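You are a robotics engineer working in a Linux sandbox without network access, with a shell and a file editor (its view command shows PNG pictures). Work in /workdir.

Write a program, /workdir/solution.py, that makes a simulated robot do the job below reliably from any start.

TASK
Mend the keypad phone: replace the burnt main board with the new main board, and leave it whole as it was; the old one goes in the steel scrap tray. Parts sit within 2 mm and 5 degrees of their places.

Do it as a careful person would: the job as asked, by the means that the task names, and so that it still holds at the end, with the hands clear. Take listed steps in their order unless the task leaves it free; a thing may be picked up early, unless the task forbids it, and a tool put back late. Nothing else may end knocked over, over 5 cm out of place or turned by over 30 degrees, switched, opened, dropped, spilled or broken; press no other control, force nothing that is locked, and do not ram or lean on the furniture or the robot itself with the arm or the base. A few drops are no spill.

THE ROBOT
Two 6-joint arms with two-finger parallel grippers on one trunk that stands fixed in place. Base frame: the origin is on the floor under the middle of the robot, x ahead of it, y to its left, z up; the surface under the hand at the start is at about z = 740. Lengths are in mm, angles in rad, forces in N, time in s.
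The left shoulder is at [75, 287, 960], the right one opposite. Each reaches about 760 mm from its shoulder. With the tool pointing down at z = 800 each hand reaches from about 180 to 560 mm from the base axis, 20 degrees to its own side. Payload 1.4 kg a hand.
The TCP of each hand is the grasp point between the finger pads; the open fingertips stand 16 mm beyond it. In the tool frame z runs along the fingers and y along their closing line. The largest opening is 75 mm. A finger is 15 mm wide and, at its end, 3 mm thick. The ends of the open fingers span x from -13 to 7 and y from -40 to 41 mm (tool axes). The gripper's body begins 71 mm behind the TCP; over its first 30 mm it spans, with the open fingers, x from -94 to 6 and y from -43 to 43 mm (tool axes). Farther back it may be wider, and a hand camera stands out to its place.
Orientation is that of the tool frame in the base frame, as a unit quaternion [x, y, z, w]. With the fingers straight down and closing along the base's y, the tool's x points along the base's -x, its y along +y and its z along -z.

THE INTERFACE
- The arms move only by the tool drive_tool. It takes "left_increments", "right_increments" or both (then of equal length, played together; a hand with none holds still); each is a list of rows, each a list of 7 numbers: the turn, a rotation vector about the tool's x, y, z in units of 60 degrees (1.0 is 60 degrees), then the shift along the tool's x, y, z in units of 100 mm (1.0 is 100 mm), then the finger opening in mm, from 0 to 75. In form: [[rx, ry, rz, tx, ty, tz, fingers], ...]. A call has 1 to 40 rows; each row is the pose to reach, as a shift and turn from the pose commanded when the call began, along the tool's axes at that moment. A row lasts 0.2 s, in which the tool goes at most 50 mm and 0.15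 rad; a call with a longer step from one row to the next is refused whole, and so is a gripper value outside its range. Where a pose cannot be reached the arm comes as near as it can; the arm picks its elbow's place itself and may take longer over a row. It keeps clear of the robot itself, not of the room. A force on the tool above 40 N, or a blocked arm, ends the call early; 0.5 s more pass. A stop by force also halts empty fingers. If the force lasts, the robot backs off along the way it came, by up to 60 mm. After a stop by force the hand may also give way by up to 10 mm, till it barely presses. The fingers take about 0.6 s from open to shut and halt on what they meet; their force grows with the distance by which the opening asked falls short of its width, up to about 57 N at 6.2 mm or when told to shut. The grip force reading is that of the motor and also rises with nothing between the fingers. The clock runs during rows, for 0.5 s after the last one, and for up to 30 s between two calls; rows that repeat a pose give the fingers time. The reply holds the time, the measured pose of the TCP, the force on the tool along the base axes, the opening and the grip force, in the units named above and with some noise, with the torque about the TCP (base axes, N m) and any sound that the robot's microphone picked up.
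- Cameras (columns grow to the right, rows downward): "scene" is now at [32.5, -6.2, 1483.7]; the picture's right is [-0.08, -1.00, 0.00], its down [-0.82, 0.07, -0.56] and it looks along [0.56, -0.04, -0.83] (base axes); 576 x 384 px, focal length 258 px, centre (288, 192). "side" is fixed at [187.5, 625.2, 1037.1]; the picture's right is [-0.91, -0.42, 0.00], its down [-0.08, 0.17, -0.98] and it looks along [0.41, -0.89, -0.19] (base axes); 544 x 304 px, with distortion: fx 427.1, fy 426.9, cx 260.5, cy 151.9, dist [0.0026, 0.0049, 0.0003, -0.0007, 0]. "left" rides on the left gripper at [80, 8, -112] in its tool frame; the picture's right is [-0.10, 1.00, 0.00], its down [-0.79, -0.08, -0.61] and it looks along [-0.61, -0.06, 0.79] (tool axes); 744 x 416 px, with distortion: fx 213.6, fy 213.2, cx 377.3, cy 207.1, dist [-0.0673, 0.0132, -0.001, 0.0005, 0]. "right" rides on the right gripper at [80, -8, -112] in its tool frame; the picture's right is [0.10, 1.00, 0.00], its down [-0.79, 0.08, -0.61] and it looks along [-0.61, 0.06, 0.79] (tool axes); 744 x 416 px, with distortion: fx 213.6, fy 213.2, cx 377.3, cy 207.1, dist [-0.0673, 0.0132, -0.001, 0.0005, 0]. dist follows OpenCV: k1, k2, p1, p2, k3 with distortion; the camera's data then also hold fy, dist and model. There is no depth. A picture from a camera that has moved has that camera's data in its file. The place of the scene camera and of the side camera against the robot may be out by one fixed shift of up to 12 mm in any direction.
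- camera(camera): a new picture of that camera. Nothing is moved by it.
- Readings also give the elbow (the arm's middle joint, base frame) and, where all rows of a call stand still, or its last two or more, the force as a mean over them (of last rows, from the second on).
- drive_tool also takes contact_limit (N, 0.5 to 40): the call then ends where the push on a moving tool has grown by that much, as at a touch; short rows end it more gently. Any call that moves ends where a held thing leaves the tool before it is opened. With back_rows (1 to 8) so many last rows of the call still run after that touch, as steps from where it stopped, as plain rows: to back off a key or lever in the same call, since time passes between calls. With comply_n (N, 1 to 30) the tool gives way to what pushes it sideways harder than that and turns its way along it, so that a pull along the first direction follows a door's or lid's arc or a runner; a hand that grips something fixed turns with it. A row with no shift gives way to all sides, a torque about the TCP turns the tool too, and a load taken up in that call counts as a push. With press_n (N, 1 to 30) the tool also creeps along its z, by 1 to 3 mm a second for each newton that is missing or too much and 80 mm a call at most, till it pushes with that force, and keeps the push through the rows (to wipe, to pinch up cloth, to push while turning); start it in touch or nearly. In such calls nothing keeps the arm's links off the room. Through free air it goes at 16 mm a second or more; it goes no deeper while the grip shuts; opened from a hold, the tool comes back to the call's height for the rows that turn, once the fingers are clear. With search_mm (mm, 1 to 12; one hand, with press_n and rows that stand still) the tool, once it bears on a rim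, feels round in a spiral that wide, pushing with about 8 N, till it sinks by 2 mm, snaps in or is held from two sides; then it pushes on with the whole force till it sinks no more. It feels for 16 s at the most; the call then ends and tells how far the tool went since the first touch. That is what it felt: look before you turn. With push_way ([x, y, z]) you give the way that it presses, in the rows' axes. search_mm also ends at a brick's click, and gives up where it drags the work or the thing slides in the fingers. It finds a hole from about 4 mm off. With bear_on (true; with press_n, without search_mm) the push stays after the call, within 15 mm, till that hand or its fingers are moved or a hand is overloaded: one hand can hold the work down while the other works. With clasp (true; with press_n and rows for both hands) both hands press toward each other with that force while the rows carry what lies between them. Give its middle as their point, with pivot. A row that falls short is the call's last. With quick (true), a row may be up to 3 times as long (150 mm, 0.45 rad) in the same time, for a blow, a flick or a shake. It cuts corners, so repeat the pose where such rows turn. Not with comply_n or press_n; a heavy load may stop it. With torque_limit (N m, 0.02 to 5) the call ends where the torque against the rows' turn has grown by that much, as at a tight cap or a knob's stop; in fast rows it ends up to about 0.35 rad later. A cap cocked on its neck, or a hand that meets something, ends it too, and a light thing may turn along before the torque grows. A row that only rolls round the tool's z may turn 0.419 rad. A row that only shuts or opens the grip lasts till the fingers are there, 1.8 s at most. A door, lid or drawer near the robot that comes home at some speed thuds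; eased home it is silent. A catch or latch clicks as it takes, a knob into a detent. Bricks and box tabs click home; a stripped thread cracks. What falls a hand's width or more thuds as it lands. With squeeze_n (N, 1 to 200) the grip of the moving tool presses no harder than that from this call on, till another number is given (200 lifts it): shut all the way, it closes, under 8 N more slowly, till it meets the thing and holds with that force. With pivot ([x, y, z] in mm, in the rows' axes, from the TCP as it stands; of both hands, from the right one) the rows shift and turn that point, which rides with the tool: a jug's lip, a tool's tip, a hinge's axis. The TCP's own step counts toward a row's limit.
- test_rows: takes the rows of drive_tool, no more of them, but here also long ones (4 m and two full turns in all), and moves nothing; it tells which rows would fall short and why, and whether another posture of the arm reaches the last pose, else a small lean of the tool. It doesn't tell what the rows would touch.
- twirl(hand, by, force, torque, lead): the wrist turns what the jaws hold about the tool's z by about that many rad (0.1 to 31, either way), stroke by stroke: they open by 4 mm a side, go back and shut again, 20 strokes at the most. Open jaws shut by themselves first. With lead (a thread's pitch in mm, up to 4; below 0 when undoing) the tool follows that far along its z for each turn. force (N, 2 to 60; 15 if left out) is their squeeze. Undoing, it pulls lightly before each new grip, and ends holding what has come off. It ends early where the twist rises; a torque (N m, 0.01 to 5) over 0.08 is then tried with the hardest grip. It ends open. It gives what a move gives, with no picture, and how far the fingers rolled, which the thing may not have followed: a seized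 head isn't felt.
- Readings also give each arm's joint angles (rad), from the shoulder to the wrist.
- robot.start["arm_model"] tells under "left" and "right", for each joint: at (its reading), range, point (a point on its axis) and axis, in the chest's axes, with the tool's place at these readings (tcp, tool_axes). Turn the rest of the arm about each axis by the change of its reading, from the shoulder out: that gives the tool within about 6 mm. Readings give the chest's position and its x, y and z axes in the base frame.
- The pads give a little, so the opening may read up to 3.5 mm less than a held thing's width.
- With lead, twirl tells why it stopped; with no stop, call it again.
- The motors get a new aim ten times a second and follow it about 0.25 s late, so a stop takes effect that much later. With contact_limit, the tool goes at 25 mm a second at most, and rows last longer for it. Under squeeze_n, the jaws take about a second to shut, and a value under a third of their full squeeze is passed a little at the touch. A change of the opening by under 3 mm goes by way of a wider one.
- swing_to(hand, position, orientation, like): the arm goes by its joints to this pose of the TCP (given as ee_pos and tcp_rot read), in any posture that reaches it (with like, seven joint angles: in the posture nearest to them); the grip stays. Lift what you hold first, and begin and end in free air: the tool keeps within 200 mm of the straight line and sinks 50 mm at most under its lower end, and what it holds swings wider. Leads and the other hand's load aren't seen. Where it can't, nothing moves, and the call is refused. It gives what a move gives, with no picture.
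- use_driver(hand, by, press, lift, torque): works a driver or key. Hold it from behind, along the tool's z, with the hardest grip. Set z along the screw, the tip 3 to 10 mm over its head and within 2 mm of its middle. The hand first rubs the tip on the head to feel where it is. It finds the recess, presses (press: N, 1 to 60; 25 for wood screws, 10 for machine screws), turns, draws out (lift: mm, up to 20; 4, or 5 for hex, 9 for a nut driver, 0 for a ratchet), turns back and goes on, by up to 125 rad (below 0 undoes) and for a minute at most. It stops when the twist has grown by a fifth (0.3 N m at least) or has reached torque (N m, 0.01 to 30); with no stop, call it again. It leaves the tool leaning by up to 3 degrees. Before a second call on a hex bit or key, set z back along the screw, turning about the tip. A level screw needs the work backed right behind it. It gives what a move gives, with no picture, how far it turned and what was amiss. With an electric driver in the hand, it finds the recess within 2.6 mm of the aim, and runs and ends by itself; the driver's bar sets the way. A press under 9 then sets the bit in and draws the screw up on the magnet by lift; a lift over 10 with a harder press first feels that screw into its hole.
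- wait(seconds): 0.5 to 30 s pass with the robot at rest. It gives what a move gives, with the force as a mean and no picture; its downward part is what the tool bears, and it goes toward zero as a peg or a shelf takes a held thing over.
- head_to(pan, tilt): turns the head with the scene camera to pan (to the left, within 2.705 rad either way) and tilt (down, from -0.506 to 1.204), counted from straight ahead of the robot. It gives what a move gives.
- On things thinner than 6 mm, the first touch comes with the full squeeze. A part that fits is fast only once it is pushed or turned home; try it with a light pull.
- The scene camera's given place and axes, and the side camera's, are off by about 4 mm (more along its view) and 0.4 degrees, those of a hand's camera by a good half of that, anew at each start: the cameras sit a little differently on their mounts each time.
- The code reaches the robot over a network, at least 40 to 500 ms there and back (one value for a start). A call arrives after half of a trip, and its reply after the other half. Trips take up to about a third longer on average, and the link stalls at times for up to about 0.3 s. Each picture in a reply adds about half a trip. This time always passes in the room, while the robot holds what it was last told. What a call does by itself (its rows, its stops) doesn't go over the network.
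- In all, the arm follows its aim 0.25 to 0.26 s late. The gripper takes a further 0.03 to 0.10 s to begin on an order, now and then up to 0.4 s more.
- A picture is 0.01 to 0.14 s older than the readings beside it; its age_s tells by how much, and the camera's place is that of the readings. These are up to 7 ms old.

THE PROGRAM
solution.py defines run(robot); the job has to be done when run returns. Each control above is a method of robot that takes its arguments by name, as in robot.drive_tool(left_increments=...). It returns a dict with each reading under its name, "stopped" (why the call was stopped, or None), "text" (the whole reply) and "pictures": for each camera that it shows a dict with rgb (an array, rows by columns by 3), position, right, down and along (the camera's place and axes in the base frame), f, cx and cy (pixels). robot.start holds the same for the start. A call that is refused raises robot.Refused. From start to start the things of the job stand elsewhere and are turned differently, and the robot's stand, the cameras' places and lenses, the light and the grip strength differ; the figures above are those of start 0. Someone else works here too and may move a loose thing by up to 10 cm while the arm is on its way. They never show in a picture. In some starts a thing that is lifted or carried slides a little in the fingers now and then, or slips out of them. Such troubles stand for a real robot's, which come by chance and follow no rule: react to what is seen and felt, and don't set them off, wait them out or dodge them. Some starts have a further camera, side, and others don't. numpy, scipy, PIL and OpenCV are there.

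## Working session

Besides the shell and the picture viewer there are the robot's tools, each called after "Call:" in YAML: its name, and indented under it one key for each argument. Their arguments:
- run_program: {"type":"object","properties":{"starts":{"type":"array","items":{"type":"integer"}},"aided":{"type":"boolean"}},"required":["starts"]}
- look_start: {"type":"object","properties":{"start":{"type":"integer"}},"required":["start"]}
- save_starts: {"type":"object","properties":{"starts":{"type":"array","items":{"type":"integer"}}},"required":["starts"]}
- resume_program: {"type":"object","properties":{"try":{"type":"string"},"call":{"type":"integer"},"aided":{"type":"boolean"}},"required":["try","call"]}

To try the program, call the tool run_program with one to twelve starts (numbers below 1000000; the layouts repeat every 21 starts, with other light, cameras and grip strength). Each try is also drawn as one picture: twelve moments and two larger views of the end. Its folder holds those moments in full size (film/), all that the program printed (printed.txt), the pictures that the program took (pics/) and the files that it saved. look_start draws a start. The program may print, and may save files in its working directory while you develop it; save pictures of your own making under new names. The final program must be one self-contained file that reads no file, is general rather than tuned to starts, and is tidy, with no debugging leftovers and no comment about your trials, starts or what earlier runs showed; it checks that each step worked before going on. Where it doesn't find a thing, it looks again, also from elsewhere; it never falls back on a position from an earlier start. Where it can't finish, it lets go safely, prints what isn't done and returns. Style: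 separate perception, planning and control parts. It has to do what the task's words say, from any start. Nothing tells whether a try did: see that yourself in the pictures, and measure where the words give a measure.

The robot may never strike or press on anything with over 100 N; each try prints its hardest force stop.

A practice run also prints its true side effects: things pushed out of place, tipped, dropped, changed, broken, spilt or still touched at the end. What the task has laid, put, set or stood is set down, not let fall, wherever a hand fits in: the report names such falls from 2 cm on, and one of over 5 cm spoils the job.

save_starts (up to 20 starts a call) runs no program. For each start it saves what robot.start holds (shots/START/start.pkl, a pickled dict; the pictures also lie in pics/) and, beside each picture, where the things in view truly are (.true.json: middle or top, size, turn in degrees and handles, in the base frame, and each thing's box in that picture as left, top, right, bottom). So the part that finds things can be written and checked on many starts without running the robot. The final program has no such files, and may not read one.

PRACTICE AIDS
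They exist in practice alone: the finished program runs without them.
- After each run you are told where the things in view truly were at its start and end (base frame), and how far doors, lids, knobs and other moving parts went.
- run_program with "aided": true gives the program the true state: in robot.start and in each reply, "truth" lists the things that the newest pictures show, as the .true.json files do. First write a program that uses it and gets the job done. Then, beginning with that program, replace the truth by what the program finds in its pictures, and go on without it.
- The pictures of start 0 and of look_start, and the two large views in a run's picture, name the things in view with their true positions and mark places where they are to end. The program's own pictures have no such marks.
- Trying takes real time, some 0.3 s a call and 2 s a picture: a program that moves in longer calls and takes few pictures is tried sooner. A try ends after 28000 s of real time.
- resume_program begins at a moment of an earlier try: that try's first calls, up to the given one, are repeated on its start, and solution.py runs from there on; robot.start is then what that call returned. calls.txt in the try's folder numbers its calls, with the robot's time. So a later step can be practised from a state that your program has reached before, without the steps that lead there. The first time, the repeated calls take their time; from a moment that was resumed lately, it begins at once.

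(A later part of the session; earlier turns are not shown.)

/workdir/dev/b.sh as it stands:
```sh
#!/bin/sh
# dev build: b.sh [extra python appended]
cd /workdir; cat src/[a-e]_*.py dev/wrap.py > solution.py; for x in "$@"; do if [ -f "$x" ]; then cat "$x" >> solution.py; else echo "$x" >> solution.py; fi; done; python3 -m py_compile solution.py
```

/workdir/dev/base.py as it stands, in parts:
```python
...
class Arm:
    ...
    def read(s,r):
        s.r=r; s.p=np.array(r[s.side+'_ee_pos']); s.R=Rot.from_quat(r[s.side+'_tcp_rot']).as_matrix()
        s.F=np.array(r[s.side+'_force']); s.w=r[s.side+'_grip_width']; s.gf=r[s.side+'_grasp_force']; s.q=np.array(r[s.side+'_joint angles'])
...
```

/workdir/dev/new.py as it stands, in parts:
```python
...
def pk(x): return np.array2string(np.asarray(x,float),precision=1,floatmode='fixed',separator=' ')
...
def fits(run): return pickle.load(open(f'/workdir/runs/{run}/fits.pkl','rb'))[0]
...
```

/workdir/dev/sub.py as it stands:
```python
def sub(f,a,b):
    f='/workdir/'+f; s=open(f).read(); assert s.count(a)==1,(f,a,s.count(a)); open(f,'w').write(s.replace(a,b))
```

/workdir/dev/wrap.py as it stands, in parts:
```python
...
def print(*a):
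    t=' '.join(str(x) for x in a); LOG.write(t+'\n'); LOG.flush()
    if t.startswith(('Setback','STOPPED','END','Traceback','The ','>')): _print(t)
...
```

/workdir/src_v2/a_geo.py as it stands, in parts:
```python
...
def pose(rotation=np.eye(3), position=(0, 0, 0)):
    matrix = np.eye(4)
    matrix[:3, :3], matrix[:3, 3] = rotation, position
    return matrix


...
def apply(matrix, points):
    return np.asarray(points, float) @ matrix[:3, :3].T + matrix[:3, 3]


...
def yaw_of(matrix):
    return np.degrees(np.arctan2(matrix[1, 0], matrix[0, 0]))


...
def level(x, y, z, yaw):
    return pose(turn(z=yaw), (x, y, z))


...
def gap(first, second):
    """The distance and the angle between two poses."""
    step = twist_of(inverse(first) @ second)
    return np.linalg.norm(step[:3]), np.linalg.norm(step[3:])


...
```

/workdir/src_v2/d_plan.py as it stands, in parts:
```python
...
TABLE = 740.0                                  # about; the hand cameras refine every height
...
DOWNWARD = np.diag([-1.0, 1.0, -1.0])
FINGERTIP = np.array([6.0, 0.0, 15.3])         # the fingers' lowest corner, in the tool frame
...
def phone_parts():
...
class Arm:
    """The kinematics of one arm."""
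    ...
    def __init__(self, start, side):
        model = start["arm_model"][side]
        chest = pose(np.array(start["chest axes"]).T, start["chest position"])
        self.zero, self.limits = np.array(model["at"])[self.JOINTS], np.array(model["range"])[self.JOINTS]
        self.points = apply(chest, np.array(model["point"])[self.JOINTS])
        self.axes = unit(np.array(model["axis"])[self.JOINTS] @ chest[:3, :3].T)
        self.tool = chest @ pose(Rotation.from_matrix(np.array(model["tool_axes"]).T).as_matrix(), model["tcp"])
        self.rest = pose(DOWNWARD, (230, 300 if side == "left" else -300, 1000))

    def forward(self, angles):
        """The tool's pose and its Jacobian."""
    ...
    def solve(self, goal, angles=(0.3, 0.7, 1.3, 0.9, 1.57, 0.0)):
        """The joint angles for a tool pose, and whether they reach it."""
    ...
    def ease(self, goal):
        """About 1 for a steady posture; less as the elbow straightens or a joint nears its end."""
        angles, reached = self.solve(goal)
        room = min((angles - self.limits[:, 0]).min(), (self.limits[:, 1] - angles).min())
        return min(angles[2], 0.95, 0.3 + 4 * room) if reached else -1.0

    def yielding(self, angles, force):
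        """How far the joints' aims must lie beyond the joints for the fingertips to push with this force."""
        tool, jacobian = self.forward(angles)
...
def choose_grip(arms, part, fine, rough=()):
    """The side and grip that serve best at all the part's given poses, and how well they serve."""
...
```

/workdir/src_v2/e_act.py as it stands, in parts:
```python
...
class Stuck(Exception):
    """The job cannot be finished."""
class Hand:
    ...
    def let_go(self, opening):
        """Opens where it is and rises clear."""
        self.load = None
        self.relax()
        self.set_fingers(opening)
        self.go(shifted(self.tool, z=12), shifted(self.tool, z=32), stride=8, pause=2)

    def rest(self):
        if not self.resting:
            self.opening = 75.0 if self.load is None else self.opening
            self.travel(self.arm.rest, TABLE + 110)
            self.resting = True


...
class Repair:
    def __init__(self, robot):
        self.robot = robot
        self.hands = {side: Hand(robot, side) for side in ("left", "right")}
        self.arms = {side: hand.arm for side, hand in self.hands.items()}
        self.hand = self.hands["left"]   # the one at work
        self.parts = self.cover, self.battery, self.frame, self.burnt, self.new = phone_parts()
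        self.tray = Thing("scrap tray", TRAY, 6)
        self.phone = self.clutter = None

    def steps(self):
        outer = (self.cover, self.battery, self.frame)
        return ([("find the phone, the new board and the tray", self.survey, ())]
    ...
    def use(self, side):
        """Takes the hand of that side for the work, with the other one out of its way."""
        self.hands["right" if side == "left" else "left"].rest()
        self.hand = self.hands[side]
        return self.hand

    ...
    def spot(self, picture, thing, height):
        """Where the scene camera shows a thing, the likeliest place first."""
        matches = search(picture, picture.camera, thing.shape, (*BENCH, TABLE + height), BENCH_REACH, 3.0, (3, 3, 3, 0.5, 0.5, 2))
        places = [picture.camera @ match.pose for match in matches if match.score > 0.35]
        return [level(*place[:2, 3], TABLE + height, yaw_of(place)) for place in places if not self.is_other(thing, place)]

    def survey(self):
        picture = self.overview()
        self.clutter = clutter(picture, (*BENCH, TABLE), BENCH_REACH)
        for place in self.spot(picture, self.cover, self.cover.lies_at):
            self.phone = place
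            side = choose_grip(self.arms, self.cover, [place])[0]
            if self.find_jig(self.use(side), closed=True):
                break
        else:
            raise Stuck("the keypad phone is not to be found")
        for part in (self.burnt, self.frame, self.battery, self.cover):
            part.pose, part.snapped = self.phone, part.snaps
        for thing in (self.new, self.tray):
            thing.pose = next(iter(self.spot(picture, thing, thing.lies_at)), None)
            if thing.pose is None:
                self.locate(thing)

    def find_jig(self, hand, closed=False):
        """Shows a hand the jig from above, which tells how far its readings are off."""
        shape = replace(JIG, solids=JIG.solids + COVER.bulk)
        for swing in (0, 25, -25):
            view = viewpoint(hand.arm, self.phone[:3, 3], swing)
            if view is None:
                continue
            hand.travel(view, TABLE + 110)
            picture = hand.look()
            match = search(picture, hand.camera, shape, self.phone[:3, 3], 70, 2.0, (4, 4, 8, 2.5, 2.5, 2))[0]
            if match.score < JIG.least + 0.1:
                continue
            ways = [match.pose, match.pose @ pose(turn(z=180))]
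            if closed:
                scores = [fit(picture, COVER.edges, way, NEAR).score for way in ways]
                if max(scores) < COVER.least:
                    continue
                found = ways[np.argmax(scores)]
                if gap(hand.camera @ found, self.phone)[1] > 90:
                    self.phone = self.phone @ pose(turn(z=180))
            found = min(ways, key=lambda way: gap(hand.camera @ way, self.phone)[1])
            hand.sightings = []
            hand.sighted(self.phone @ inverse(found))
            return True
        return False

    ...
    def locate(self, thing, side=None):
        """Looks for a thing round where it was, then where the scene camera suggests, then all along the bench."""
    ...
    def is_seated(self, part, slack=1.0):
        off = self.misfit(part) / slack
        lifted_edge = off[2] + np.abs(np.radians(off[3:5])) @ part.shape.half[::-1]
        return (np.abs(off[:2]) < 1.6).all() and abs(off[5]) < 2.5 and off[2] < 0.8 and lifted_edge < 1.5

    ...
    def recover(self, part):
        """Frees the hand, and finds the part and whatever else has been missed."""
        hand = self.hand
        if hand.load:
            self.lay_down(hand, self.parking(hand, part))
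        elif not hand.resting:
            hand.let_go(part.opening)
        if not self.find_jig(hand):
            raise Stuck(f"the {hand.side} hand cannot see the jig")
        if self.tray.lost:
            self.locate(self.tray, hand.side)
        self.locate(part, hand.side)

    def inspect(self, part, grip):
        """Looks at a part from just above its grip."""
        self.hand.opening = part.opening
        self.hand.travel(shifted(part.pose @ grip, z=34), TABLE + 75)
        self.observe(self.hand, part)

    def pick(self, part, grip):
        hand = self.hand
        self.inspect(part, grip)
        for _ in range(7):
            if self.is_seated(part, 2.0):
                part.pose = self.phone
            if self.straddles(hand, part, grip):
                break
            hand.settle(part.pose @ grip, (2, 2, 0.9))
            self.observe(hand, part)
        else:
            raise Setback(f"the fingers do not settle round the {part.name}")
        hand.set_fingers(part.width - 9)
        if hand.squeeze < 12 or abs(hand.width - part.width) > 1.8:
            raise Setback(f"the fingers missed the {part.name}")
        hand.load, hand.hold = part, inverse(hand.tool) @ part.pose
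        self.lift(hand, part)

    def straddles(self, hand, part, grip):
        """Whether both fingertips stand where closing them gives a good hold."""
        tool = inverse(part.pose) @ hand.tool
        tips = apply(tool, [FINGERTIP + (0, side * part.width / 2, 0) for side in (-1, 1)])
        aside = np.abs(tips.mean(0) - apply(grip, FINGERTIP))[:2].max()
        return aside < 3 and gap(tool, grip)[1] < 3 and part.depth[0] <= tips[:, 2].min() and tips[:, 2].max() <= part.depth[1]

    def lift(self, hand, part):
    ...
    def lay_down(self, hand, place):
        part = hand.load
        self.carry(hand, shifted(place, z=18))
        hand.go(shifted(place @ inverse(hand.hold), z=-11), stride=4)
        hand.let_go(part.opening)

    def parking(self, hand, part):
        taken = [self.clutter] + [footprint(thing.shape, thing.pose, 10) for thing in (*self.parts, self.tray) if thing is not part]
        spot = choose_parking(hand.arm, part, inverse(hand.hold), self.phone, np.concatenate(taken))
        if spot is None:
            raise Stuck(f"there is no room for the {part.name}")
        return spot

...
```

Call:
run_program:
  starts: [21,22,23,24,25,26,27,28,29,30,31,32]

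```text
start 21: the program ran to its end; ended at 318 s after 161 calls; force stops 0; side effects: none; picture: runs/026_start21/film.png
truly, at the start (base frame, mm): new main board middle [559.0, 146.0, 758.0], turned -93.0 degrees; front shell middle [507.0, -85.0, 769.0], turned -90.0 degrees; red back cover middle [507.0, -85.0, 776.0], turned -90.0 degrees; scrap top [512.0, -280.0, 746.0], turned -90.0 degrees; steel scrap tray middle [512.0, -280.0, 751.0], turned -90.0 degrees; parts stand middle [559.0, 146.0, 748.0], turned -93.0 degrees; parts stand middle [625.0, -255.0, 748.0], turned -90.0 degrees; blue main board middle [538.0, 277.0, 755.0], turned -90.0 degrees
truly, at the end (base frame, mm): new main board middle [507.0, -85.0, 775.0], turned -90.0 degrees; blue phone battery middle [507.0, -97.0, 777.0], turned -90.0 degrees; front shell middle [507.0, -85.0, 769.0], turned -90.0 degrees; red back cover middle [507.0, -85.0, 776.0], turned -90.0 degrees; burnt main board middle [513.0, -283.0, 750.0], turned -91.0 degrees; scrap top [512.0, -280.0, 746.0], turned -90.0 degrees; steel scrap tray middle [512.0, -280.0, 751.0], turned -90.0 degrees; blue main board middle [538.0, 277.0, 755.0], turned -90.0 degrees; black phone battery middle [538.0, 359.0, 757.0], turned -90.0 degrees
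Done: find the phone, the new board and the tray.
Done: take off the back cover.
Done: take off the battery.
Done: take off the middle frame.
Done: put the burnt board in the scrap tray.
Done: fit the new board.
Done: fit the middle frame.
Setback: the battery is not in its seat.
Done: fit the battery.
Done: fit the back cover.

start 22: the program ran to its end; ended at 391 s after 153 calls; force stops 0; side effects: none; picture: runs/026_start22/film.png
truly, at the start (base frame, mm): new main board middle [485.0, 201.0, 758.0], turned -113.0 degrees; front shell middle [507.0, 15.0, 769.0], turned -90.0 degrees; red back cover middle [507.0, 15.0, 776.0], turned -90.0 degrees; scrap top [512.0, -180.0, 746.0], turned -90.0 degrees; steel scrap tray middle [512.0, -180.0, 751.0], turned -90.0 degrees; parts stand middle [485.0, 201.0, 748.0], turned -113.0 degrees; parts stand middle [625.0, -155.0, 748.0], turned -90.0 degrees
truly, at the end (base frame, mm): new main board middle [507.0, 15.0, 775.0], turned -90.0 degrees; front shell middle [507.0, 15.0, 769.0], turned -90.0 degrees; red back cover middle [507.0, 15.0, 776.0], turned -90.0 degrees; burnt main board middle [516.0, -182.0, 750.0], turned -91.0 degrees; scrap top [512.0, -180.0, 746.0], turned -90.0 degrees; parts stand middle [485.0, 201.0, 748.0], turned -113.0 degrees; steel scrap tray middle [512.0, -180.0, 751.0], turned -90.0 degrees; blue main board middle [538.0, 377.0, 755.0], turned -90.0 degrees; black phone battery middle [538.0, 459.0, 757.0], turned -90.0 degrees
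Done: find the phone, the new board and the tray.
Done: take off the back cover.
Done: take off the battery.
Done: take off the middle frame.
Done: put the burnt board in the scrap tray.
Done: fit the new board.
Done: fit the middle frame.
Done: fit the battery.
Done: fit the back cover.

start 23: the program ran to its end; ended at 376 s after 155 calls; force stops 0; side effects: none; picture: runs/026_start23/film.png
truly, at the start (base frame, mm): new main board middle [471.0, 182.0, 758.0], turned -117.0 degrees; front shell middle [507.0, 15.0, 769.0], turned -90.0 degrees; red back cover middle [507.0, 15.0, 776.0], turned -90.0 degrees; scrap top [512.0, -180.0, 746.0], turned -90.0 degrees; steel scrap tray middle [512.0, -180.0, 751.0], turned -90.0 degrees; parts stand middle [471.0, 182.0, 748.0], turned -117.0 degrees; parts stand middle [625.0, -155.0, 748.0], turned -90.0 degrees; blue main board middle [538.0, 377.0, 755.0], turned -90.0 degrees
truly, at the end (base frame, mm): new main board middle [507.0, 15.0, 775.0], turned -90.0 degrees; front shell middle [507.0, 15.0, 769.0], turned -90.0 degrees; red back cover middle [507.0, 15.0, 776.0], turned -90.0 degrees; burnt main board middle [518.0, -180.0, 750.0], turned -91.0 degrees; scrap top [512.0, -180.0, 746.0], turned -90.0 degrees; parts stand middle [471.0, 182.0, 748.0], turned -117.0 degrees; steel scrap tray middle [512.0, -180.0, 751.0], turned -90.0 degrees; blue main board middle [538.0, 377.0, 755.0], turned -90.0 degrees; black phone battery middle [538.0, 459.0, 757.0], turned -90.0 degrees
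Done: find the phone, the new board and the tray.
Done: take off the back cover.
Done: take off the battery.
Done: take off the middle frame.
Done: put the burnt board in the scrap tray.
Done: fit the new board.
Done: fit the middle frame.
Done: fit the battery.
Done: fit the back cover.

start 24: the program ran to its end; ended at 314 s after 146 calls; force stops 0; side effects: none; picture: runs/026_start24/film.png
truly, at the start (base frame, mm): new main board middle [498.0, 275.0, 758.0], turned -115.0 degrees; front shell middle [507.0, 65.0, 769.0], turned -90.0 degrees; red back cover middle [507.0, 65.0, 776.0], turned -90.0 degrees; scrap top [512.0, -130.0, 746.0], turned -90.0 degrees; parts stand middle [498.0, 275.0, 748.0], turned -115.0 degrees; steel scrap tray middle [512.0, -130.0, 751.0], turned -90.0 degrees; blue main board middle [538.0, 427.0, 755.0], turned -90.0 degrees; black phone battery middle [538.0, 509.0, 757.0], turned -90.0 degrees; white speaker cover middle [612.0, 439.0, 752.0], turned -90.0 degrees; parts stand middle [610.0, 475.0, 748.0], turned -90.0 degrees; parts stand middle [625.0, -105.0, 748.0], turned -90.0 degrees; grey board cover middle [612.0, 505.0, 753.0], turned -90.0 degrees
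truly, at the end (base frame, mm): new main board middle [507.0, 65.0, 775.0], turned -90.0 degrees; front shell middle [507.0, 65.0, 769.0], turned -90.0 degrees; red back cover middle [507.0, 65.0, 776.0], turned -90.0 degrees; burnt main board middle [519.0, -137.0, 750.0], turned -90.0 degrees; scrap top [512.0, -130.0, 746.0], turned -90.0 degrees; parts stand middle [498.0, 275.0, 748.0], turned -115.0 degrees; blue main board middle [538.0, 427.0, 755.0], turned -90.0 degrees; steel scrap tray middle [512.0, -130.0, 751.0], turned -90.0 degrees; black phone battery middle [538.0, 509.0, 757.0], turned -90.0 degrees
Done: find the phone, the new board and the tray.
Done: take off the back cover.
Done: take off the battery.
Done: take off the middle frame.
Done: put the burnt board in the scrap tray.
Done: fit the new board.
Done: fit the middle frame.
Done: fit the battery.
Done: fit the back cover.

start 25: the program ran to its end; ended at 405 s after 172 calls; force stops 0; side effects: none; picture: runs/026_start25/film.png
truly, at the start (base frame, mm): new main board middle [584.0, 199.0, 758.0], turned -73.0 degrees; front shell middle [507.0, 15.0, 769.0], turned -90.0 degrees; red back cover middle [507.0, 15.0, 776.0], turned -90.0 degrees; scrap top [512.0, -180.0, 746.0], turned -90.0 degrees; steel scrap tray middle [512.0, -180.0, 751.0], turned -90.0 degrees; parts stand middle [584.0, 199.0, 748.0], turned -73.0 degrees; parts stand middle [625.0, -155.0, 748.0], turned -90.0 degrees; blue main board middle [538.0, 377.0, 755.0], turned -90.0 degrees; black phone battery middle [538.0, 459.0, 757.0], turned -90.0 degrees; white speaker cover middle [612.0, 389.0, 752.0], turned -90.0 degrees
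truly, at the end (base frame, mm): new main board middle [507.0, 15.0, 775.0], turned -90.0 degrees; front shell middle [507.0, 15.0, 769.0], turned -90.0 degrees; red back cover middle [507.0, 15.0, 776.0], turned -90.0 degrees; burnt main board middle [516.0, -181.0, 750.0], turned -91.0 degrees; scrap top [512.0, -180.0, 746.0], turned -90.0 degrees; steel scrap tray middle [512.0, -180.0, 751.0], turned -90.0 degrees; blue main board middle [538.0, 377.0, 755.0], turned -90.0 degrees; black phone battery middle [538.0, 459.0, 757.0], turned -90.0 degrees
Done: find the phone, the new board and the tray.
Done: take off the back cover.
Done: take off the battery.
Done: take off the middle frame.
Done: put the burnt board in the scrap tray.
Done: fit the new board.
Done: fit the middle frame.
Done: fit the battery.
Done: fit the back cover.

start 26: the program ran to its end; ended at 344 s after 155 calls; force stops 0; side effects: none; picture: runs/026_start26/film.png
truly, at the start (base frame, mm): new main board middle [479.0, 274.0, 758.0], turned -94.0 degrees; front shell middle [507.0, 115.0, 769.0], turned -90.0 degrees; red back cover middle [507.0, 115.0, 776.0], turned -90.0 degrees; scrap top [512.0, -80.0, 746.0], turned -90.0 degrees; steel scrap tray middle [512.0, -80.0, 751.0], turned -90.0 degrees; parts stand middle [479.0, 274.0, 748.0], turned -94.0 degrees; parts stand middle [625.0, -55.0, 748.0], turned -90.0 degrees; blue main board middle [538.0, 477.0, 755.0], turned -90.0 degrees
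truly, at the end (base frame, mm): new main board middle [507.0, 115.0, 775.0], turned -90.0 degrees; front shell middle [507.0, 115.0, 769.0], turned -90.0 degrees; red back cover middle [507.0, 115.0, 776.0], turned -90.0 degrees; burnt main board middle [511.0, -83.0, 750.0], turned -92.0 degrees; scrap top [512.0, -80.0, 746.0], turned -90.0 degrees; parts stand middle [479.0, 274.0, 748.0], turned -94.0 degrees; blue main board middle [538.0, 477.0, 755.0], turned -90.0 degrees; steel scrap tray middle [512.0, -80.0, 751.0], turned -90.0 degrees
Done: find the phone, the new board and the tray.
Done: take off the back cover.
Done: take off the battery.
Done: take off the middle frame.
Done: put the burnt board in the scrap tray.
Done: fit the new board.
Setback: the middle frame is not seen where it should be.
Done: fit the middle frame.
Done: fit the battery.
Done: fit the back cover.

start 27: the program ran to its end; ended at 323 s after 150 calls; force stops 0; side effects: none; picture: runs/026_start27/film.png
truly, at the start (base frame, mm): new main board middle [460.0, 221.0, 758.0], turned -108.0 degrees; front shell middle [507.0, 15.0, 769.0], turned -90.0 degrees; red back cover middle [507.0, 15.0, 776.0], turned -90.0 degrees; scrap top [512.0, -180.0, 746.0], turned -90.0 degrees; parts stand middle [460.0, 221.0, 748.0], turned -108.0 degrees; steel scrap tray middle [512.0, -180.0, 751.0], turned -90.0 degrees; blue main board middle [538.0, 377.0, 755.0], turned -90.0 degrees
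truly, at the end (base frame, mm): new main board middle [507.0, 15.0, 775.0], turned -90.0 degrees; front shell middle [507.0, 15.0, 769.0], turned -90.0 degrees; red back cover middle [507.0, 15.0, 776.0], turned -90.0 degrees; burnt main board middle [517.0, -179.0, 750.0], turned -91.0 degrees; scrap top [512.0, -180.0, 746.0], turned -90.0 degrees; parts stand middle [460.0, 221.0, 748.0], turned -108.0 degrees; steel scrap tray middle [512.0, -180.0, 751.0], turned -90.0 degrees; blue main board middle [538.0, 377.0, 755.0], turned -90.0 degrees; black phone battery middle [538.0, 459.0, 757.0], turned -90.0 degrees
Done: find the phone, the new board and the tray.
Done: take off the back cover.
Done: take off the battery.
Done: take off the middle frame.
Done: put the burnt board in the scrap tray.
Done: fit the new board.
Done: fit the middle frame.
Done: fit the battery.
Done: fit the back cover.

start 28: the program ran to its end; ended at 380 s after 176 calls; force stops 0; side effects: none; picture: runs/026_start28/film.png
truly, at the start (base frame, mm): new main board middle [504.0, 222.0, 758.0], turned -96.0 degrees; front shell middle [507.0, 15.0, 769.0], turned -90.0 degrees; red back cover middle [507.0, 15.0, 776.0], turned -90.0 degrees; scrap top [512.0, -180.0, 746.0], turned -90.0 degrees; steel scrap tray middle [512.0, -180.0, 751.0], turned -90.0 degrees; parts stand middle [504.0, 222.0, 748.0], turned -96.0 degrees; parts stand middle [625.0, -155.0, 748.0], turned -90.0 degrees; blue main board middle [538.0, 377.0, 755.0], turned -90.0 degrees
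truly, at the end (base frame, mm): new main board middle [507.0, 15.0, 775.0], turned -90.0 degrees; front shell middle [507.0, 15.0, 769.0], turned -90.0 degrees; red back cover middle [507.0, 15.0, 776.0], turned -90.0 degrees; burnt main board middle [516.0, -181.0, 750.0], turned -90.0 degrees; scrap top [512.0, -180.0, 746.0], turned -90.0 degrees; parts stand middle [504.0, 222.0, 748.0], turned -96.0 degrees; steel scrap tray middle [512.0, -180.0, 751.0], turned -90.0 degrees; blue main board middle [538.0, 377.0, 755.0], turned -90.0 degrees; black phone battery middle [538.0, 459.0, 757.0], turned -90.0 degrees
Done: find the phone, the new board and the tray.
Done: take off the back cover.
Done: take off the battery.
Done: take off the middle frame.
Done: put the burnt board in the scrap tray.
Done: fit the new board.
Done: fit the middle frame.
Setback: the battery is not seen where it should be.
Done: fit the battery.
Done: fit the back cover.

start 29: the program ran to its end; ended at 276 s after 143 calls; force stops 0; side effects: none; picture: runs/026_start29/film.png
truly, at the start (base frame, mm): new main board middle [465.0, 322.0, 758.0], turned -94.0 degrees; front shell middle [507.0, 115.0, 769.0], turned -90.0 degrees; red back cover middle [507.0, 115.0, 776.0], turned -90.0 degrees; scrap top [512.0, -80.0, 746.0], turned -90.0 degrees; parts stand middle [465.0, 322.0, 748.0], turned -94.0 degrees; steel scrap tray middle [512.0, -80.0, 751.0], turned -90.0 degrees; parts stand middle [625.0, -55.0, 748.0], turned -90.0 degrees; blue main board middle [538.0, 477.0, 755.0], turned -90.0 degrees
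truly, at the end (base frame, mm): new main board middle [507.0, 115.0, 775.0], turned -90.0 degrees; front shell middle [507.0, 115.0, 769.0], turned -90.0 degrees; red back cover middle [507.0, 115.0, 776.0], turned -90.0 degrees; burnt main board middle [514.0, -80.0, 750.0], turned -91.0 degrees; scrap top [512.0, -80.0, 746.0], turned -90.0 degrees; parts stand middle [465.0, 322.0, 748.0], turned -94.0 degrees; steel scrap tray middle [512.0, -80.0, 751.0], turned -90.0 degrees; blue main board middle [538.0, 477.0, 755.0], turned -90.0 degrees
Done: find the phone, the new board and the tray.
Done: take off the back cover.
Done: take off the battery.
Done: take off the middle frame.
Done: put the burnt board in the scrap tray.
Done: fit the new board.
Done: fit the middle frame.
Done: fit the battery.
Done: fit the back cover.

start 30: the program ran to its end; ended at 370 s after 153 calls; force stops 0; side effects: none; picture: runs/026_start30/film.png
truly, at the start (base frame, mm): new main board middle [521.0, 347.0, 758.0], turned -57.0 degrees; front shell middle [507.0, 115.0, 769.0], turned -90.0 degrees; red back cover middle [507.0, 115.0, 776.0], turned -90.0 degrees; scrap top [512.0, -80.0, 746.0], turned -90.0 degrees; steel scrap tray middle [512.0, -80.0, 751.0], turned -90.0 degrees; parts stand middle [521.0, 347.0, 748.0], turned -57.0 degrees; blue main board middle [538.0, 477.0, 755.0], turned -90.0 degrees; parts stand middle [625.0, -55.0, 748.0], turned -90.0 degrees
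truly, at the end (base frame, mm): new main board middle [507.0, 115.0, 775.0], turned -90.0 degrees; front shell middle [507.0, 115.0, 769.0], turned -90.0 degrees; red back cover middle [507.0, 115.0, 776.0], turned -90.0 degrees; burnt main board middle [514.0, -82.0, 750.0], turned -91.0 degrees; scrap top [512.0, -80.0, 746.0], turned -90.0 degrees; parts stand middle [521.0, 347.0, 748.0], turned -57.0 degrees; blue main board middle [538.0, 477.0, 755.0], turned -90.0 degrees; steel scrap tray middle [512.0, -80.0, 751.0], turned -90.0 degrees
Done: find the phone, the new board and the tray.
Done: take off the back cover.
Done: take off the battery.
Done: take off the middle frame.
Done: put the burnt board in the scrap tray.
Done: fit the new board.
Done: fit the middle frame.
Done: fit the battery.
Done: fit the back cover.

start 31: the program ran to its end; ended at 329 s after 151 calls; force stops 0; side effects: none; picture: runs/026_start31/film.png
truly, at the start (base frame, mm): new main board middle [574.0, 290.0, 758.0], turned -66.0 degrees; front shell middle [507.0, 65.0, 769.0], turned -90.0 degrees; red back cover middle [507.0, 65.0, 776.0], turned -90.0 degrees; scrap top [512.0, -130.0, 746.0], turned -90.0 degrees; steel scrap tray middle [512.0, -130.0, 751.0], turned -90.0 degrees; parts stand middle [625.0, -105.0, 748.0], turned -90.0 degrees; parts stand middle [574.0, 290.0, 748.0], turned -66.0 degrees
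truly, at the end (base frame, mm): new main board middle [507.0, 65.0, 775.0], turned -90.0 degrees; front shell middle [507.0, 65.0, 769.0], turned -90.0 degrees; red back cover middle [507.0, 65.0, 776.0], turned -90.0 degrees; burnt main board middle [519.0, -132.0, 750.0], turned -90.0 degrees; scrap top [512.0, -130.0, 746.0], turned -90.0 degrees; steel scrap tray middle [512.0, -130.0, 751.0], turned -90.0 degrees; blue main board middle [538.0, 427.0, 755.0], turned -90.0 degrees; parts stand middle [574.0, 290.0, 748.0], turned -66.0 degrees; black phone battery middle [538.0, 509.0, 757.0], turned -90.0 degrees
Done: find the phone, the new board and the tray.
Done: take off the back cover.
Done: take off the battery.
Done: take off the middle frame.
Done: put the burnt board in the scrap tray.
Done: fit the new board.
Done: fit the middle frame.
Done: fit the battery.
Done: fit the back cover.

start 32: the program ran to its end; ended at 314 s after 151 calls; force stops 0; side effects: none; picture: runs/026_start32/film.png
truly, at the start (base frame, mm): new main board middle [460.0, 248.0, 758.0], turned -66.0 degrees; front shell middle [507.0, 15.0, 769.0], turned -90.0 degrees; red back cover middle [507.0, 15.0, 776.0], turned -90.0 degrees; scrap top [512.0, -180.0, 746.0], turned -90.0 degrees; parts stand middle [460.0, 248.0, 748.0], turned -66.0 degrees; steel scrap tray middle [512.0, -180.0, 751.0], turned -90.0 degrees; blue main board middle [538.0, 377.0, 755.0], turned -90.0 degrees; black phone battery middle [538.0, 459.0, 757.0], turned -90.0 degrees; white speaker cover middle [612.0, 389.0, 752.0], turned -90.0 degrees
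truly, at the end (base frame, mm): new main board middle [507.0, 15.0, 775.0], turned -90.0 degrees; front shell middle [507.0, 15.0, 769.0], turned -90.0 degrees; red back cover middle [507.0, 15.0, 776.0], turned -90.0 degrees; burnt main board middle [520.0, -180.0, 750.0], turned -91.0 degrees; scrap top [512.0, -180.0, 746.0], turned -90.0 degrees; parts stand middle [460.0, 248.0, 748.0], turned -66.0 degrees; steel scrap tray middle [512.0, -180.0, 751.0], turned -90.0 degrees; blue main board middle [538.0, 377.0, 755.0], turned -90.0 degrees; black phone battery middle [538.0, 459.0, 757.0], turned -90.0 degrees
Done: find the phone, the new board and the tray.
Done: take off the back cover.
Done: take off the battery.
Done: take off the middle frame.
Done: put the burnt board in the scrap tray.
Done: fit the new board.
Done: fit the middle frame.
Done: fit the battery.
Done: fit the back cover.
```

```bash
cd /workdir; cat > tmp/x.py <<'E'
exec(open('dev/new.py').read())
import pickle
F,S=pickle.load(open('runs/025_start10/fits.pkl','rb'))
for s in S:
    if 80<=s[0]<=102: print(s[0],s[1],s[2],'cmd',pk(apply(s[4],FINGERTIP)),'read',pk(apply(s[5],FINGERTIP)),'trim',pk(s[6]),'w',s[8])
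E
python3 tmp/x.py; grep -n "park\|at\[" runs/025_start10/log.txt | head -12 | cut -c1-160; sed -n 1,200p runs/026_start21/calls.txt | cut -c1-110 | sed -n 118,150p
```

```text
80 drive go cmd [372.8 180.9 892.9] read [371.1 178.9 890.7] trim [0.0 0.0 0.0] w 67.7
82 drive go cmd [431.1 159.6 783.5] read [433.1 159.2 786.2] trim [0.0 0.0 0.0] w 67.7
84 drive settle cmd [429.8 158.1 748.9] read [429.8 157.9 750.0] trim [0.0 0.0 0.0] w 67.7
85 drive settle cmd [429.8 158.1 748.5] read [430.1 158.0 749.8] trim [ 0.0  0.1 -0.4] w 67.7
86 drive settle cmd [429.6 158.1 748.1] read [430.7 157.9 750.2] trim [-0.1  0.1 -0.8] w 67.7
87 drive settle cmd [429.3 158.2 747.6] read [429.7 157.9 750.0] trim [-0.5  0.1 -1.3] w 67.7
89 drive settle cmd [429.5 158.6 747.1] read [429.9 157.3 750.1] trim [-0.5  0.2 -1.8] w 67.7
90 drive settle cmd [429.5 159.1 746.6] read [430.6 158.1 750.0] trim [-0.5  0.7 -2.2] w 67.7
91 drive settle cmd [429.3 159.2 746.1] read [431.0 158.0 749.9] trim [-0.7  0.8 -2.7] w 67.7
92 drive settle cmd [428.9 159.4 745.7] read [430.5 158.5 749.8] trim [-1.1  1.0 -3.2] w 67.7
94 drive settle cmd [428.8 159.9 745.1] read [430.5 158.2 750.3] trim [-1.3  0.9 -3.6] w 67.5
95 drive settle cmd [428.6 160.3 744.7] read [429.7 159.1 750.0] trim [-1.5  1.3 -4.0] w 67.5
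96 drive settle cmd [428.7 160.2 744.7] read [429.6 159.8 749.7] trim [-1.4  1.2 -4.0] w 67.5
97 drive settle cmd [428.9 159.9 744.7] read [429.7 159.1 750.0] trim [-1.2  0.9 -4.0] w 67.5
99 drive settle cmd [429.1 159.7 744.3] read [429.6 159.7 749.9] trim [-1.0  0.9 -4.0] w 67.5
100 drive settle cmd [429.3 159.3 744.3] read [430.0 159.7 749.8] trim [-0.8  0.5 -4.0] w 67.5
101 drive settle cmd [429.4 159.0 744.3] read [429.8 159.4 749.8] trim [-0.7  0.2 -4.0] w 67.5
102 drive settle cmd [429.6 158.7 744.3] read [430.1 159.5 749.9] trim [-0.6 -0.1 -4.0] w 67.5
9:  #8 inspect JIG 0.93 j1.8/0.5 COV 1.00 j0.0/0.1 seat[0.0 0.0 0.0 0.0 0.0 0.0] tips[-2.5 -1.1 38.3 38.5] T[507, 65, 776] -90/0
10:  #13 pick JIG 0.94 j1.3/0.2 COV 0.99 j0.2/0.1 seat[0.0 0.0 0.0 0.0 0.0 0.0] tips[-4.5 0.5 2.6 2.4] T[507, 65, 776] -90/0
12:  #16 lift COV 1.00 j0.4/0.1 JIG 0.84 j0.9/0.3 seat[-0.6 -0.8 24.1 -0.3 0.3 0.0] tips[-4.6 -0.2 2.9 2.5] T[506, 66, 800] -90/1
13:  #22 park COV 0.99 j0.6/0.4 at[384.6 61.4 739.5] y-91 t0.2 tips[-7.4 -3.2 31.2 30.8] T[377, 65, 746] -90/0
17:  #26 inspect JIG 0.81 j2.9/0.3 BAT 1.00 j0.3/0.1 seat[-0.2 -0.0 0.2 0.0 0.0 0.1] tips[12.5 -1.4 42.8 42.9] T[507, 53, 777] -90/0
18:  #29 pick JIG 0.79 j1.7/0.3 BAT 0.97 j0.1/0.2 seat[-0.1 -0.1 -0.0 -0.0 0.0 0.2] tips[9.0 1.0 6.9 7.0] T[507, 53, 777] -90/0
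19:  #32 lift BAT 0.99 j0.4/0.2 JIG 0.82 j0.7/0.1 seat[-1.0 -2.3 21.3 -0.6 0.3 0.0] tips[ 9.0 -0.0 7.0 6.9] T[505, 54, 798] -90/1
27:  #48 inspect BAT 0.88 j5.3/1.5 at[444.8 -20.4 736.0] y-92 t0.2 tips[19.0 -1.4 42.3 43.0] T[437, -30, 743] -92/0
28:  #50 pick BAT 0.93 j1.1/0.5 at[444.0 -19.8 736.0] y-93 t0.3 tips[16.1 1.6 5.3 5.4] T[437, -30, 743] -92/0
29:  #53 lift BAT 0.94 j1.7/0.2 at[444.0 -21.7 757.8] y-93 t0.4 tips[16.2 -0.2 5.6 5.7] T[437, -31, 765] -92/1
30:  #60 park BAT 0.92 j1.3/0.2 at[405.4 -68.4 735.2] y-91 t0.2 tips[18.2 -2.1 33.6 33.9] T[398, -78, 743] -90/0
34:  #65 inspect JIG 0.83 j2.7/0.2 FRA 0.76 j0.1/0.4 seat[0.0 0.0 0.0 0.0 0.0 0.0] tips[-7.1 0.9 37.6 37.9] T[507, 65, 775] -90/0
118 240.2 s camera
119 241.5 s drive_tool
120 243.9 s drive_tool
121 244.0 s camera
122 248.5 s drive_tool
123 248.5 s camera
124 253.1 s drive_tool
125 253.2 s camera
126 254.4 s drive_tool
127 255.4 s drive_tool
128 257.4 s drive_tool
129 257.4 s camera
130 258.8 s drive_tool
131 259.7 s drive_tool
132 261.7 s drive_tool
133 265.1 s drive_tool
134 265.1 s camera
135 267.5 s drive_tool
136 267.6 s camera
137 273.2 s drive_tool
138 273.3 s camera
139 276.5 s drive_tool
140 276.5 s camera
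141 281.2 s drive_tool
142 281.2 s camera
143 282.6 s drive_tool
144 285.8 s drive_tool
145 285.9 s camera
146 287.3 s drive_tool
147 289.5 s drive_tool
148 289.5 s camera
149 294.1 s drive_tool
150 294.2 s camera
```

```bash
cd /workdir && grep -l "Setback" runs/02[1-4]_*/log.txt runs/02[1-3]_*/printed.txt 2>/dev/null; for f in runs/024_start2/log.txt; do grep -n "BAT" $f | cut -c1-170; done; python3 - <<'E'
import pickle,numpy as np
s=pickle.load(open('/workdir/shots/0/start.pkl','rb')); print(np.array(s['arm_model']['left']['range']))
E
```

```text
runs/024_start15/log.txt
runs/024_start2/log.txt
runs/022_start12/printed.txt
runs/023_start2/printed.txt
17:  #25 inspect JIG 0.70 j1.4/0.5 BAT 1.00 j0.1/0.1 seat[ 0.1 -0.0 -0.1 0.1 -0.0 -0.0] tips[11.2 -1.3 42.7 42.9] T[507, 3, 777] -90/0
18:  #28 pick JIG 0.72 j1.0/0.2 BAT 0.93 j0.3/0.4 seat[ 0.3 0.0 -0.2 0.2 -0.2 0.3] tips[ 7.4 -1.0 5.4 5.0] T[507, 3, 777] -90/0
19:  #31 lift BAT 0.98 j0.4/0.4 JIG 0.66 j1.0/0.3 seat[-1.3 -2.4 20.3 -0.3 0.2 -0.2] tips[ 7.9 -0.1 5.8 5.5] T[505, 4, 797] -90/1
20:  #37 park BAT 1.00 j1.7/0.6 at[ 412.0 -115.4 736.9] y-91 t0.5 tips[ 6.0 -2.5 29.4 29.1] T[402, -128, 743] -90/0
65:  #123 inspect BAT 0.00 j0.1/0.0 at[ 412.0 -115.4 736.9] y-91 t0.5 tips[10.1 1.4 45.1 45.2] T[331, -131, 743] -86/0
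[[-2.58309  3.01942]
 [-1.53589  2.05949]
 [ 0.       0.     ]
 [ 0.03491  3.05433]
 [-1.53589  1.53589]
 [ 0.03491  3.10669]
 [-2.05949  2.05949]]
```

```bash
cd /workdir && cat > tmp/x.py <<'E'
exec(open('dev/new.py').read())
import pickle,json,glob
s=pickle.load(open('shots/0/start.pkl','rb'))
arms={k:Arm(s,k) for k in('left','right')}
cover,battery,frame,burnt,new=phone_parts()
for py in (-85,15,115):
    phone=level(507,py,770,-90)
    print('phone y',py,'new board: rows x, cols y-offset 120..330; yaw -125/-90/-55')
    for x in (380,460,540,620,660,700):
        print(x,' '.join('/'.join('%4.1f'%choose_grip(arms,new,[level(x,py+dy,754,yaw),phone])[2] for yaw in(-125,-90,-55))+' |' for dy in (130,230,330)))
E
time python3 tmp/x.py
```

```text
phone y -85 new board: rows x, cols y-offset 120..330; yaw -125/-90/-55
380  0.9/ 0.9/ 0.9 |  0.9/ 0.9/ 0.9 |  0.9/ 0.9/ 0.9 |
460  0.9/ 0.9/ 0.9 |  0.9/ 0.9/ 0.9 |  0.9/ 0.9/ 0.9 |
540  0.9/ 0.9/ 0.9 |  0.9/ 0.9/ 0.9 |  0.9/ 0.9/ 0.9 |
620  0.8/ 0.9/ 0.8 |  0.9/ 0.9/ 0.9 |  0.9/ 0.9/ 0.9 |
660  0.6/ 0.8/-1.0 |  0.8/ 0.8/ 0.8 |  0.8/ 0.9/ 0.9 |
700 -1.0/ 0.3/-1.0 | -1.0/ 0.8/ 0.5 | -1.0/ 0.8/ 0.8 |
phone y 15 new board: rows x, cols y-offset 120..330; yaw -125/-90/-55
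380  0.9/ 0.9/ 0.9 |  0.9/ 0.9/ 0.9 |  0.9/ 0.9/ 0.9 |
460  0.9/ 0.9/ 0.9 |  0.9/ 0.9/ 0.9 |  0.9/ 0.9/ 0.9 |
540  0.9/ 0.9/ 0.9 |  0.9/ 0.9/ 0.9 |  0.9/ 0.9/ 0.9 |
620  0.9/ 0.9/ 0.9 |  0.9/ 0.9/ 0.9 |  0.8/ 0.9/ 0.9 |
660  0.8/ 0.8/ 0.8 |  0.8/ 0.9/ 0.9 |  0.6/ 0.9/ 0.9 |
700 -1.0/ 0.8/ 0.5 | -1.0/ 0.8/ 0.8 | -1.0/ 0.8/ 0.8 |
phone y 115 new board: rows x, cols y-offset 120..330; yaw -125/-90/-55
380  0.9/ 0.9/ 0.9 |  0.9/ 0.9/ 0.9 |  0.9/ 0.9/ 0.9 |
460  0.9/ 0.9/ 0.9 |  0.9/ 0.9/ 0.9 |  0.9/ 0.9/ 0.9 |
540  0.9/ 0.9/ 0.9 |  0.9/ 0.9/ 0.9 |  0.9/ 0.9/ 0.9 |
620  0.9/ 0.9/ 0.9 |  0.8/ 0.9/ 0.9 |  0.5/ 0.9/ 0.9 |
660  0.8/ 0.9/ 0.9 |  0.6/ 0.9/ 0.9 | -1.0/ 0.8/ 0.9 |
700 -1.0/ 0.8/ 0.8 | -1.0/ 0.8/ 0.8 | -1.0/ 0.5/ 0.8 |
real	2m0.643s
user	1m54.846s
sys	0m0.344s
```

```bash
cd /workdir && cat > tmp/ed.py <<'E'
exec(open('dev/sub.py').read())
A='src/e_act.py'; P='src/d_plan.py'
sub(P,'''        self.rest = pose(DOWNWARD, (230, 300 if side == "left" else -300, 1000))
''','''        self.rest = pose(DOWNWARD, (230, 300 if side == "left" else -300, 1000))
        self.neighbour = self.rest[:2, 3] * (1, -1)   # where the other hand rests
''')
sub(P,'''        angles, reached = self.solve(goal)
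        room = min((angles - self.limits[:, 0]).min(), (self.limits[:, 1] - angles).min())
        return min(angles[2], 0.95, 0.3 + 4 * room) if reached else -1.0
''','''        angles, reached = self.solve(goal)
        if not reached or np.linalg.norm(goal[:2, 3] - self.neighbour) < 200:
            return -1.0
        room = min((angles - self.limits[:, 0]).min(), (self.limits[:, 1] - angles).min())
        return min(angles[2], 0.95, 0.3 + 4 * room)
''')
sub(A,'''        for place in self.spot(picture, self.cover, self.cover.lies_at):
            self.phone = place
            side = choose_grip(self.arms, self.cover, [place])[0]
            if self.find_jig(self.use(side), closed=True):
                break
        else:
            raise Stuck("the keypad phone is not to be found")
''','''        if not any(self.find_phone(place) for place in self.spot(picture, self.cover, self.cover.lies_at)):
            self.locate(self.cover)
            if not self.find_phone(self.cover.pose):
                raise Stuck("the keypad phone is not to be found in its jig")
''')
sub(A,'''    def find_jig(self, hand, closed=False):
''','''    def find_phone(self, place):
        """Takes a place for the phone's; tells whether a hand's camera shows it there, closed and in its jig."""
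        self.phone = level(*place[:2, 3], TABLE + self.cover.lies_at, yaw_of(place))
        side = choose_grip(self.arms, self.cover, [self.phone])[0]
        return self.find_jig(self.use(side), closed=True)

    def find_jig(self, hand, closed=False):
''')
sub(A,'''        for _ in range(7):
            if self.is_seated(part, 2.0):
                part.pose = self.phone
            if self.straddles(hand, part, grip):
''','''        for slack in (0, 0, 0, 0.4, 0.8, 1.2, 1.5):
            if self.is_seated(part, 2.0):
                part.pose = self.phone
            if self.straddles(hand, part, grip, 0 if part.snapped else slack):
''')
sub(A,'''    def straddles(self, hand, part, grip):
        """Whether both fingertips stand where closing them gives a good hold."""
''','''    def straddles(self, hand, part, grip, slack):
        """Whether both fingertips stand where closing them gives a good hold; slack lets it be shallower."""
''')
sub(A,'''        return aside < 3 and gap(tool, grip)[1] < 3 and part.depth[0] <= tips[:, 2].min() and tips[:, 2].max() <= part.depth[1]
''','''        deep_enough = part.depth[0] <= tips[:, 2].min() and tips[:, 2].max() <= part.depth[1] + slack
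        return deep_enough and aside < 3 + slack and gap(tool, grip)[1] < 3 + slack
''')
sub(A,'''        hand = self.hand
        if hand.load:
            self.lay_down(hand, self.parking(hand, part))
        elif not hand.resting:
            hand.let_go(part.opening)
        if not self.find_jig(hand):
''','''        hand = self.hand
        self.free(hand)
        if not self.find_jig(hand):
''')
sub(A,'''    def inspect(self, part, grip):
''','''    def free(self, hand):
        """Sets down what a hand holds, and takes it off whatever it touches."""
        if hand.load:
            self.lay_down(hand, self.parking(hand, hand.load))
        elif not hand.resting:
            hand.let_go(min(hand.width + 14, 75.0))

    def inspect(self, part, grip):
''')
sub(A,'''                if hand.load:
                    self.lay_down(hand, self.parking(hand, hand.load))
                hand.rest()
''','''                self.free(hand)
                hand.rest()
''')
E
python3 tmp/ed.py; grep -n "let_go" src/e_act.py
```

```text
141:    def let_go(self, opening):
385:            hand.let_go(min(hand.width + 14, 75.0))
440:        hand.let_go(part.opening)
485:        hand.let_go(part.opening)
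```

```bash
cd /workdir && cat > tmp/ed.py <<'E'
exec(open('dev/sub.py').read())
A='src/e_act.py'
sub(A,'''    def free(self, hand):
''','''    def free(self, hand, opening):
''')
sub(A,'hand.let_go(min(hand.width + 14, 75.0))','hand.let_go(opening)')
sub(A,'''        self.free(hand)
        if not''','''        self.free(hand, part.opening)
        if not''')
sub(A,'''                self.free(hand)
''','''                self.free(hand, 75.0)
''')
E
python3 tmp/ed.py; dev/b.sh "SNAP=False"
```

```text
(no output)
```

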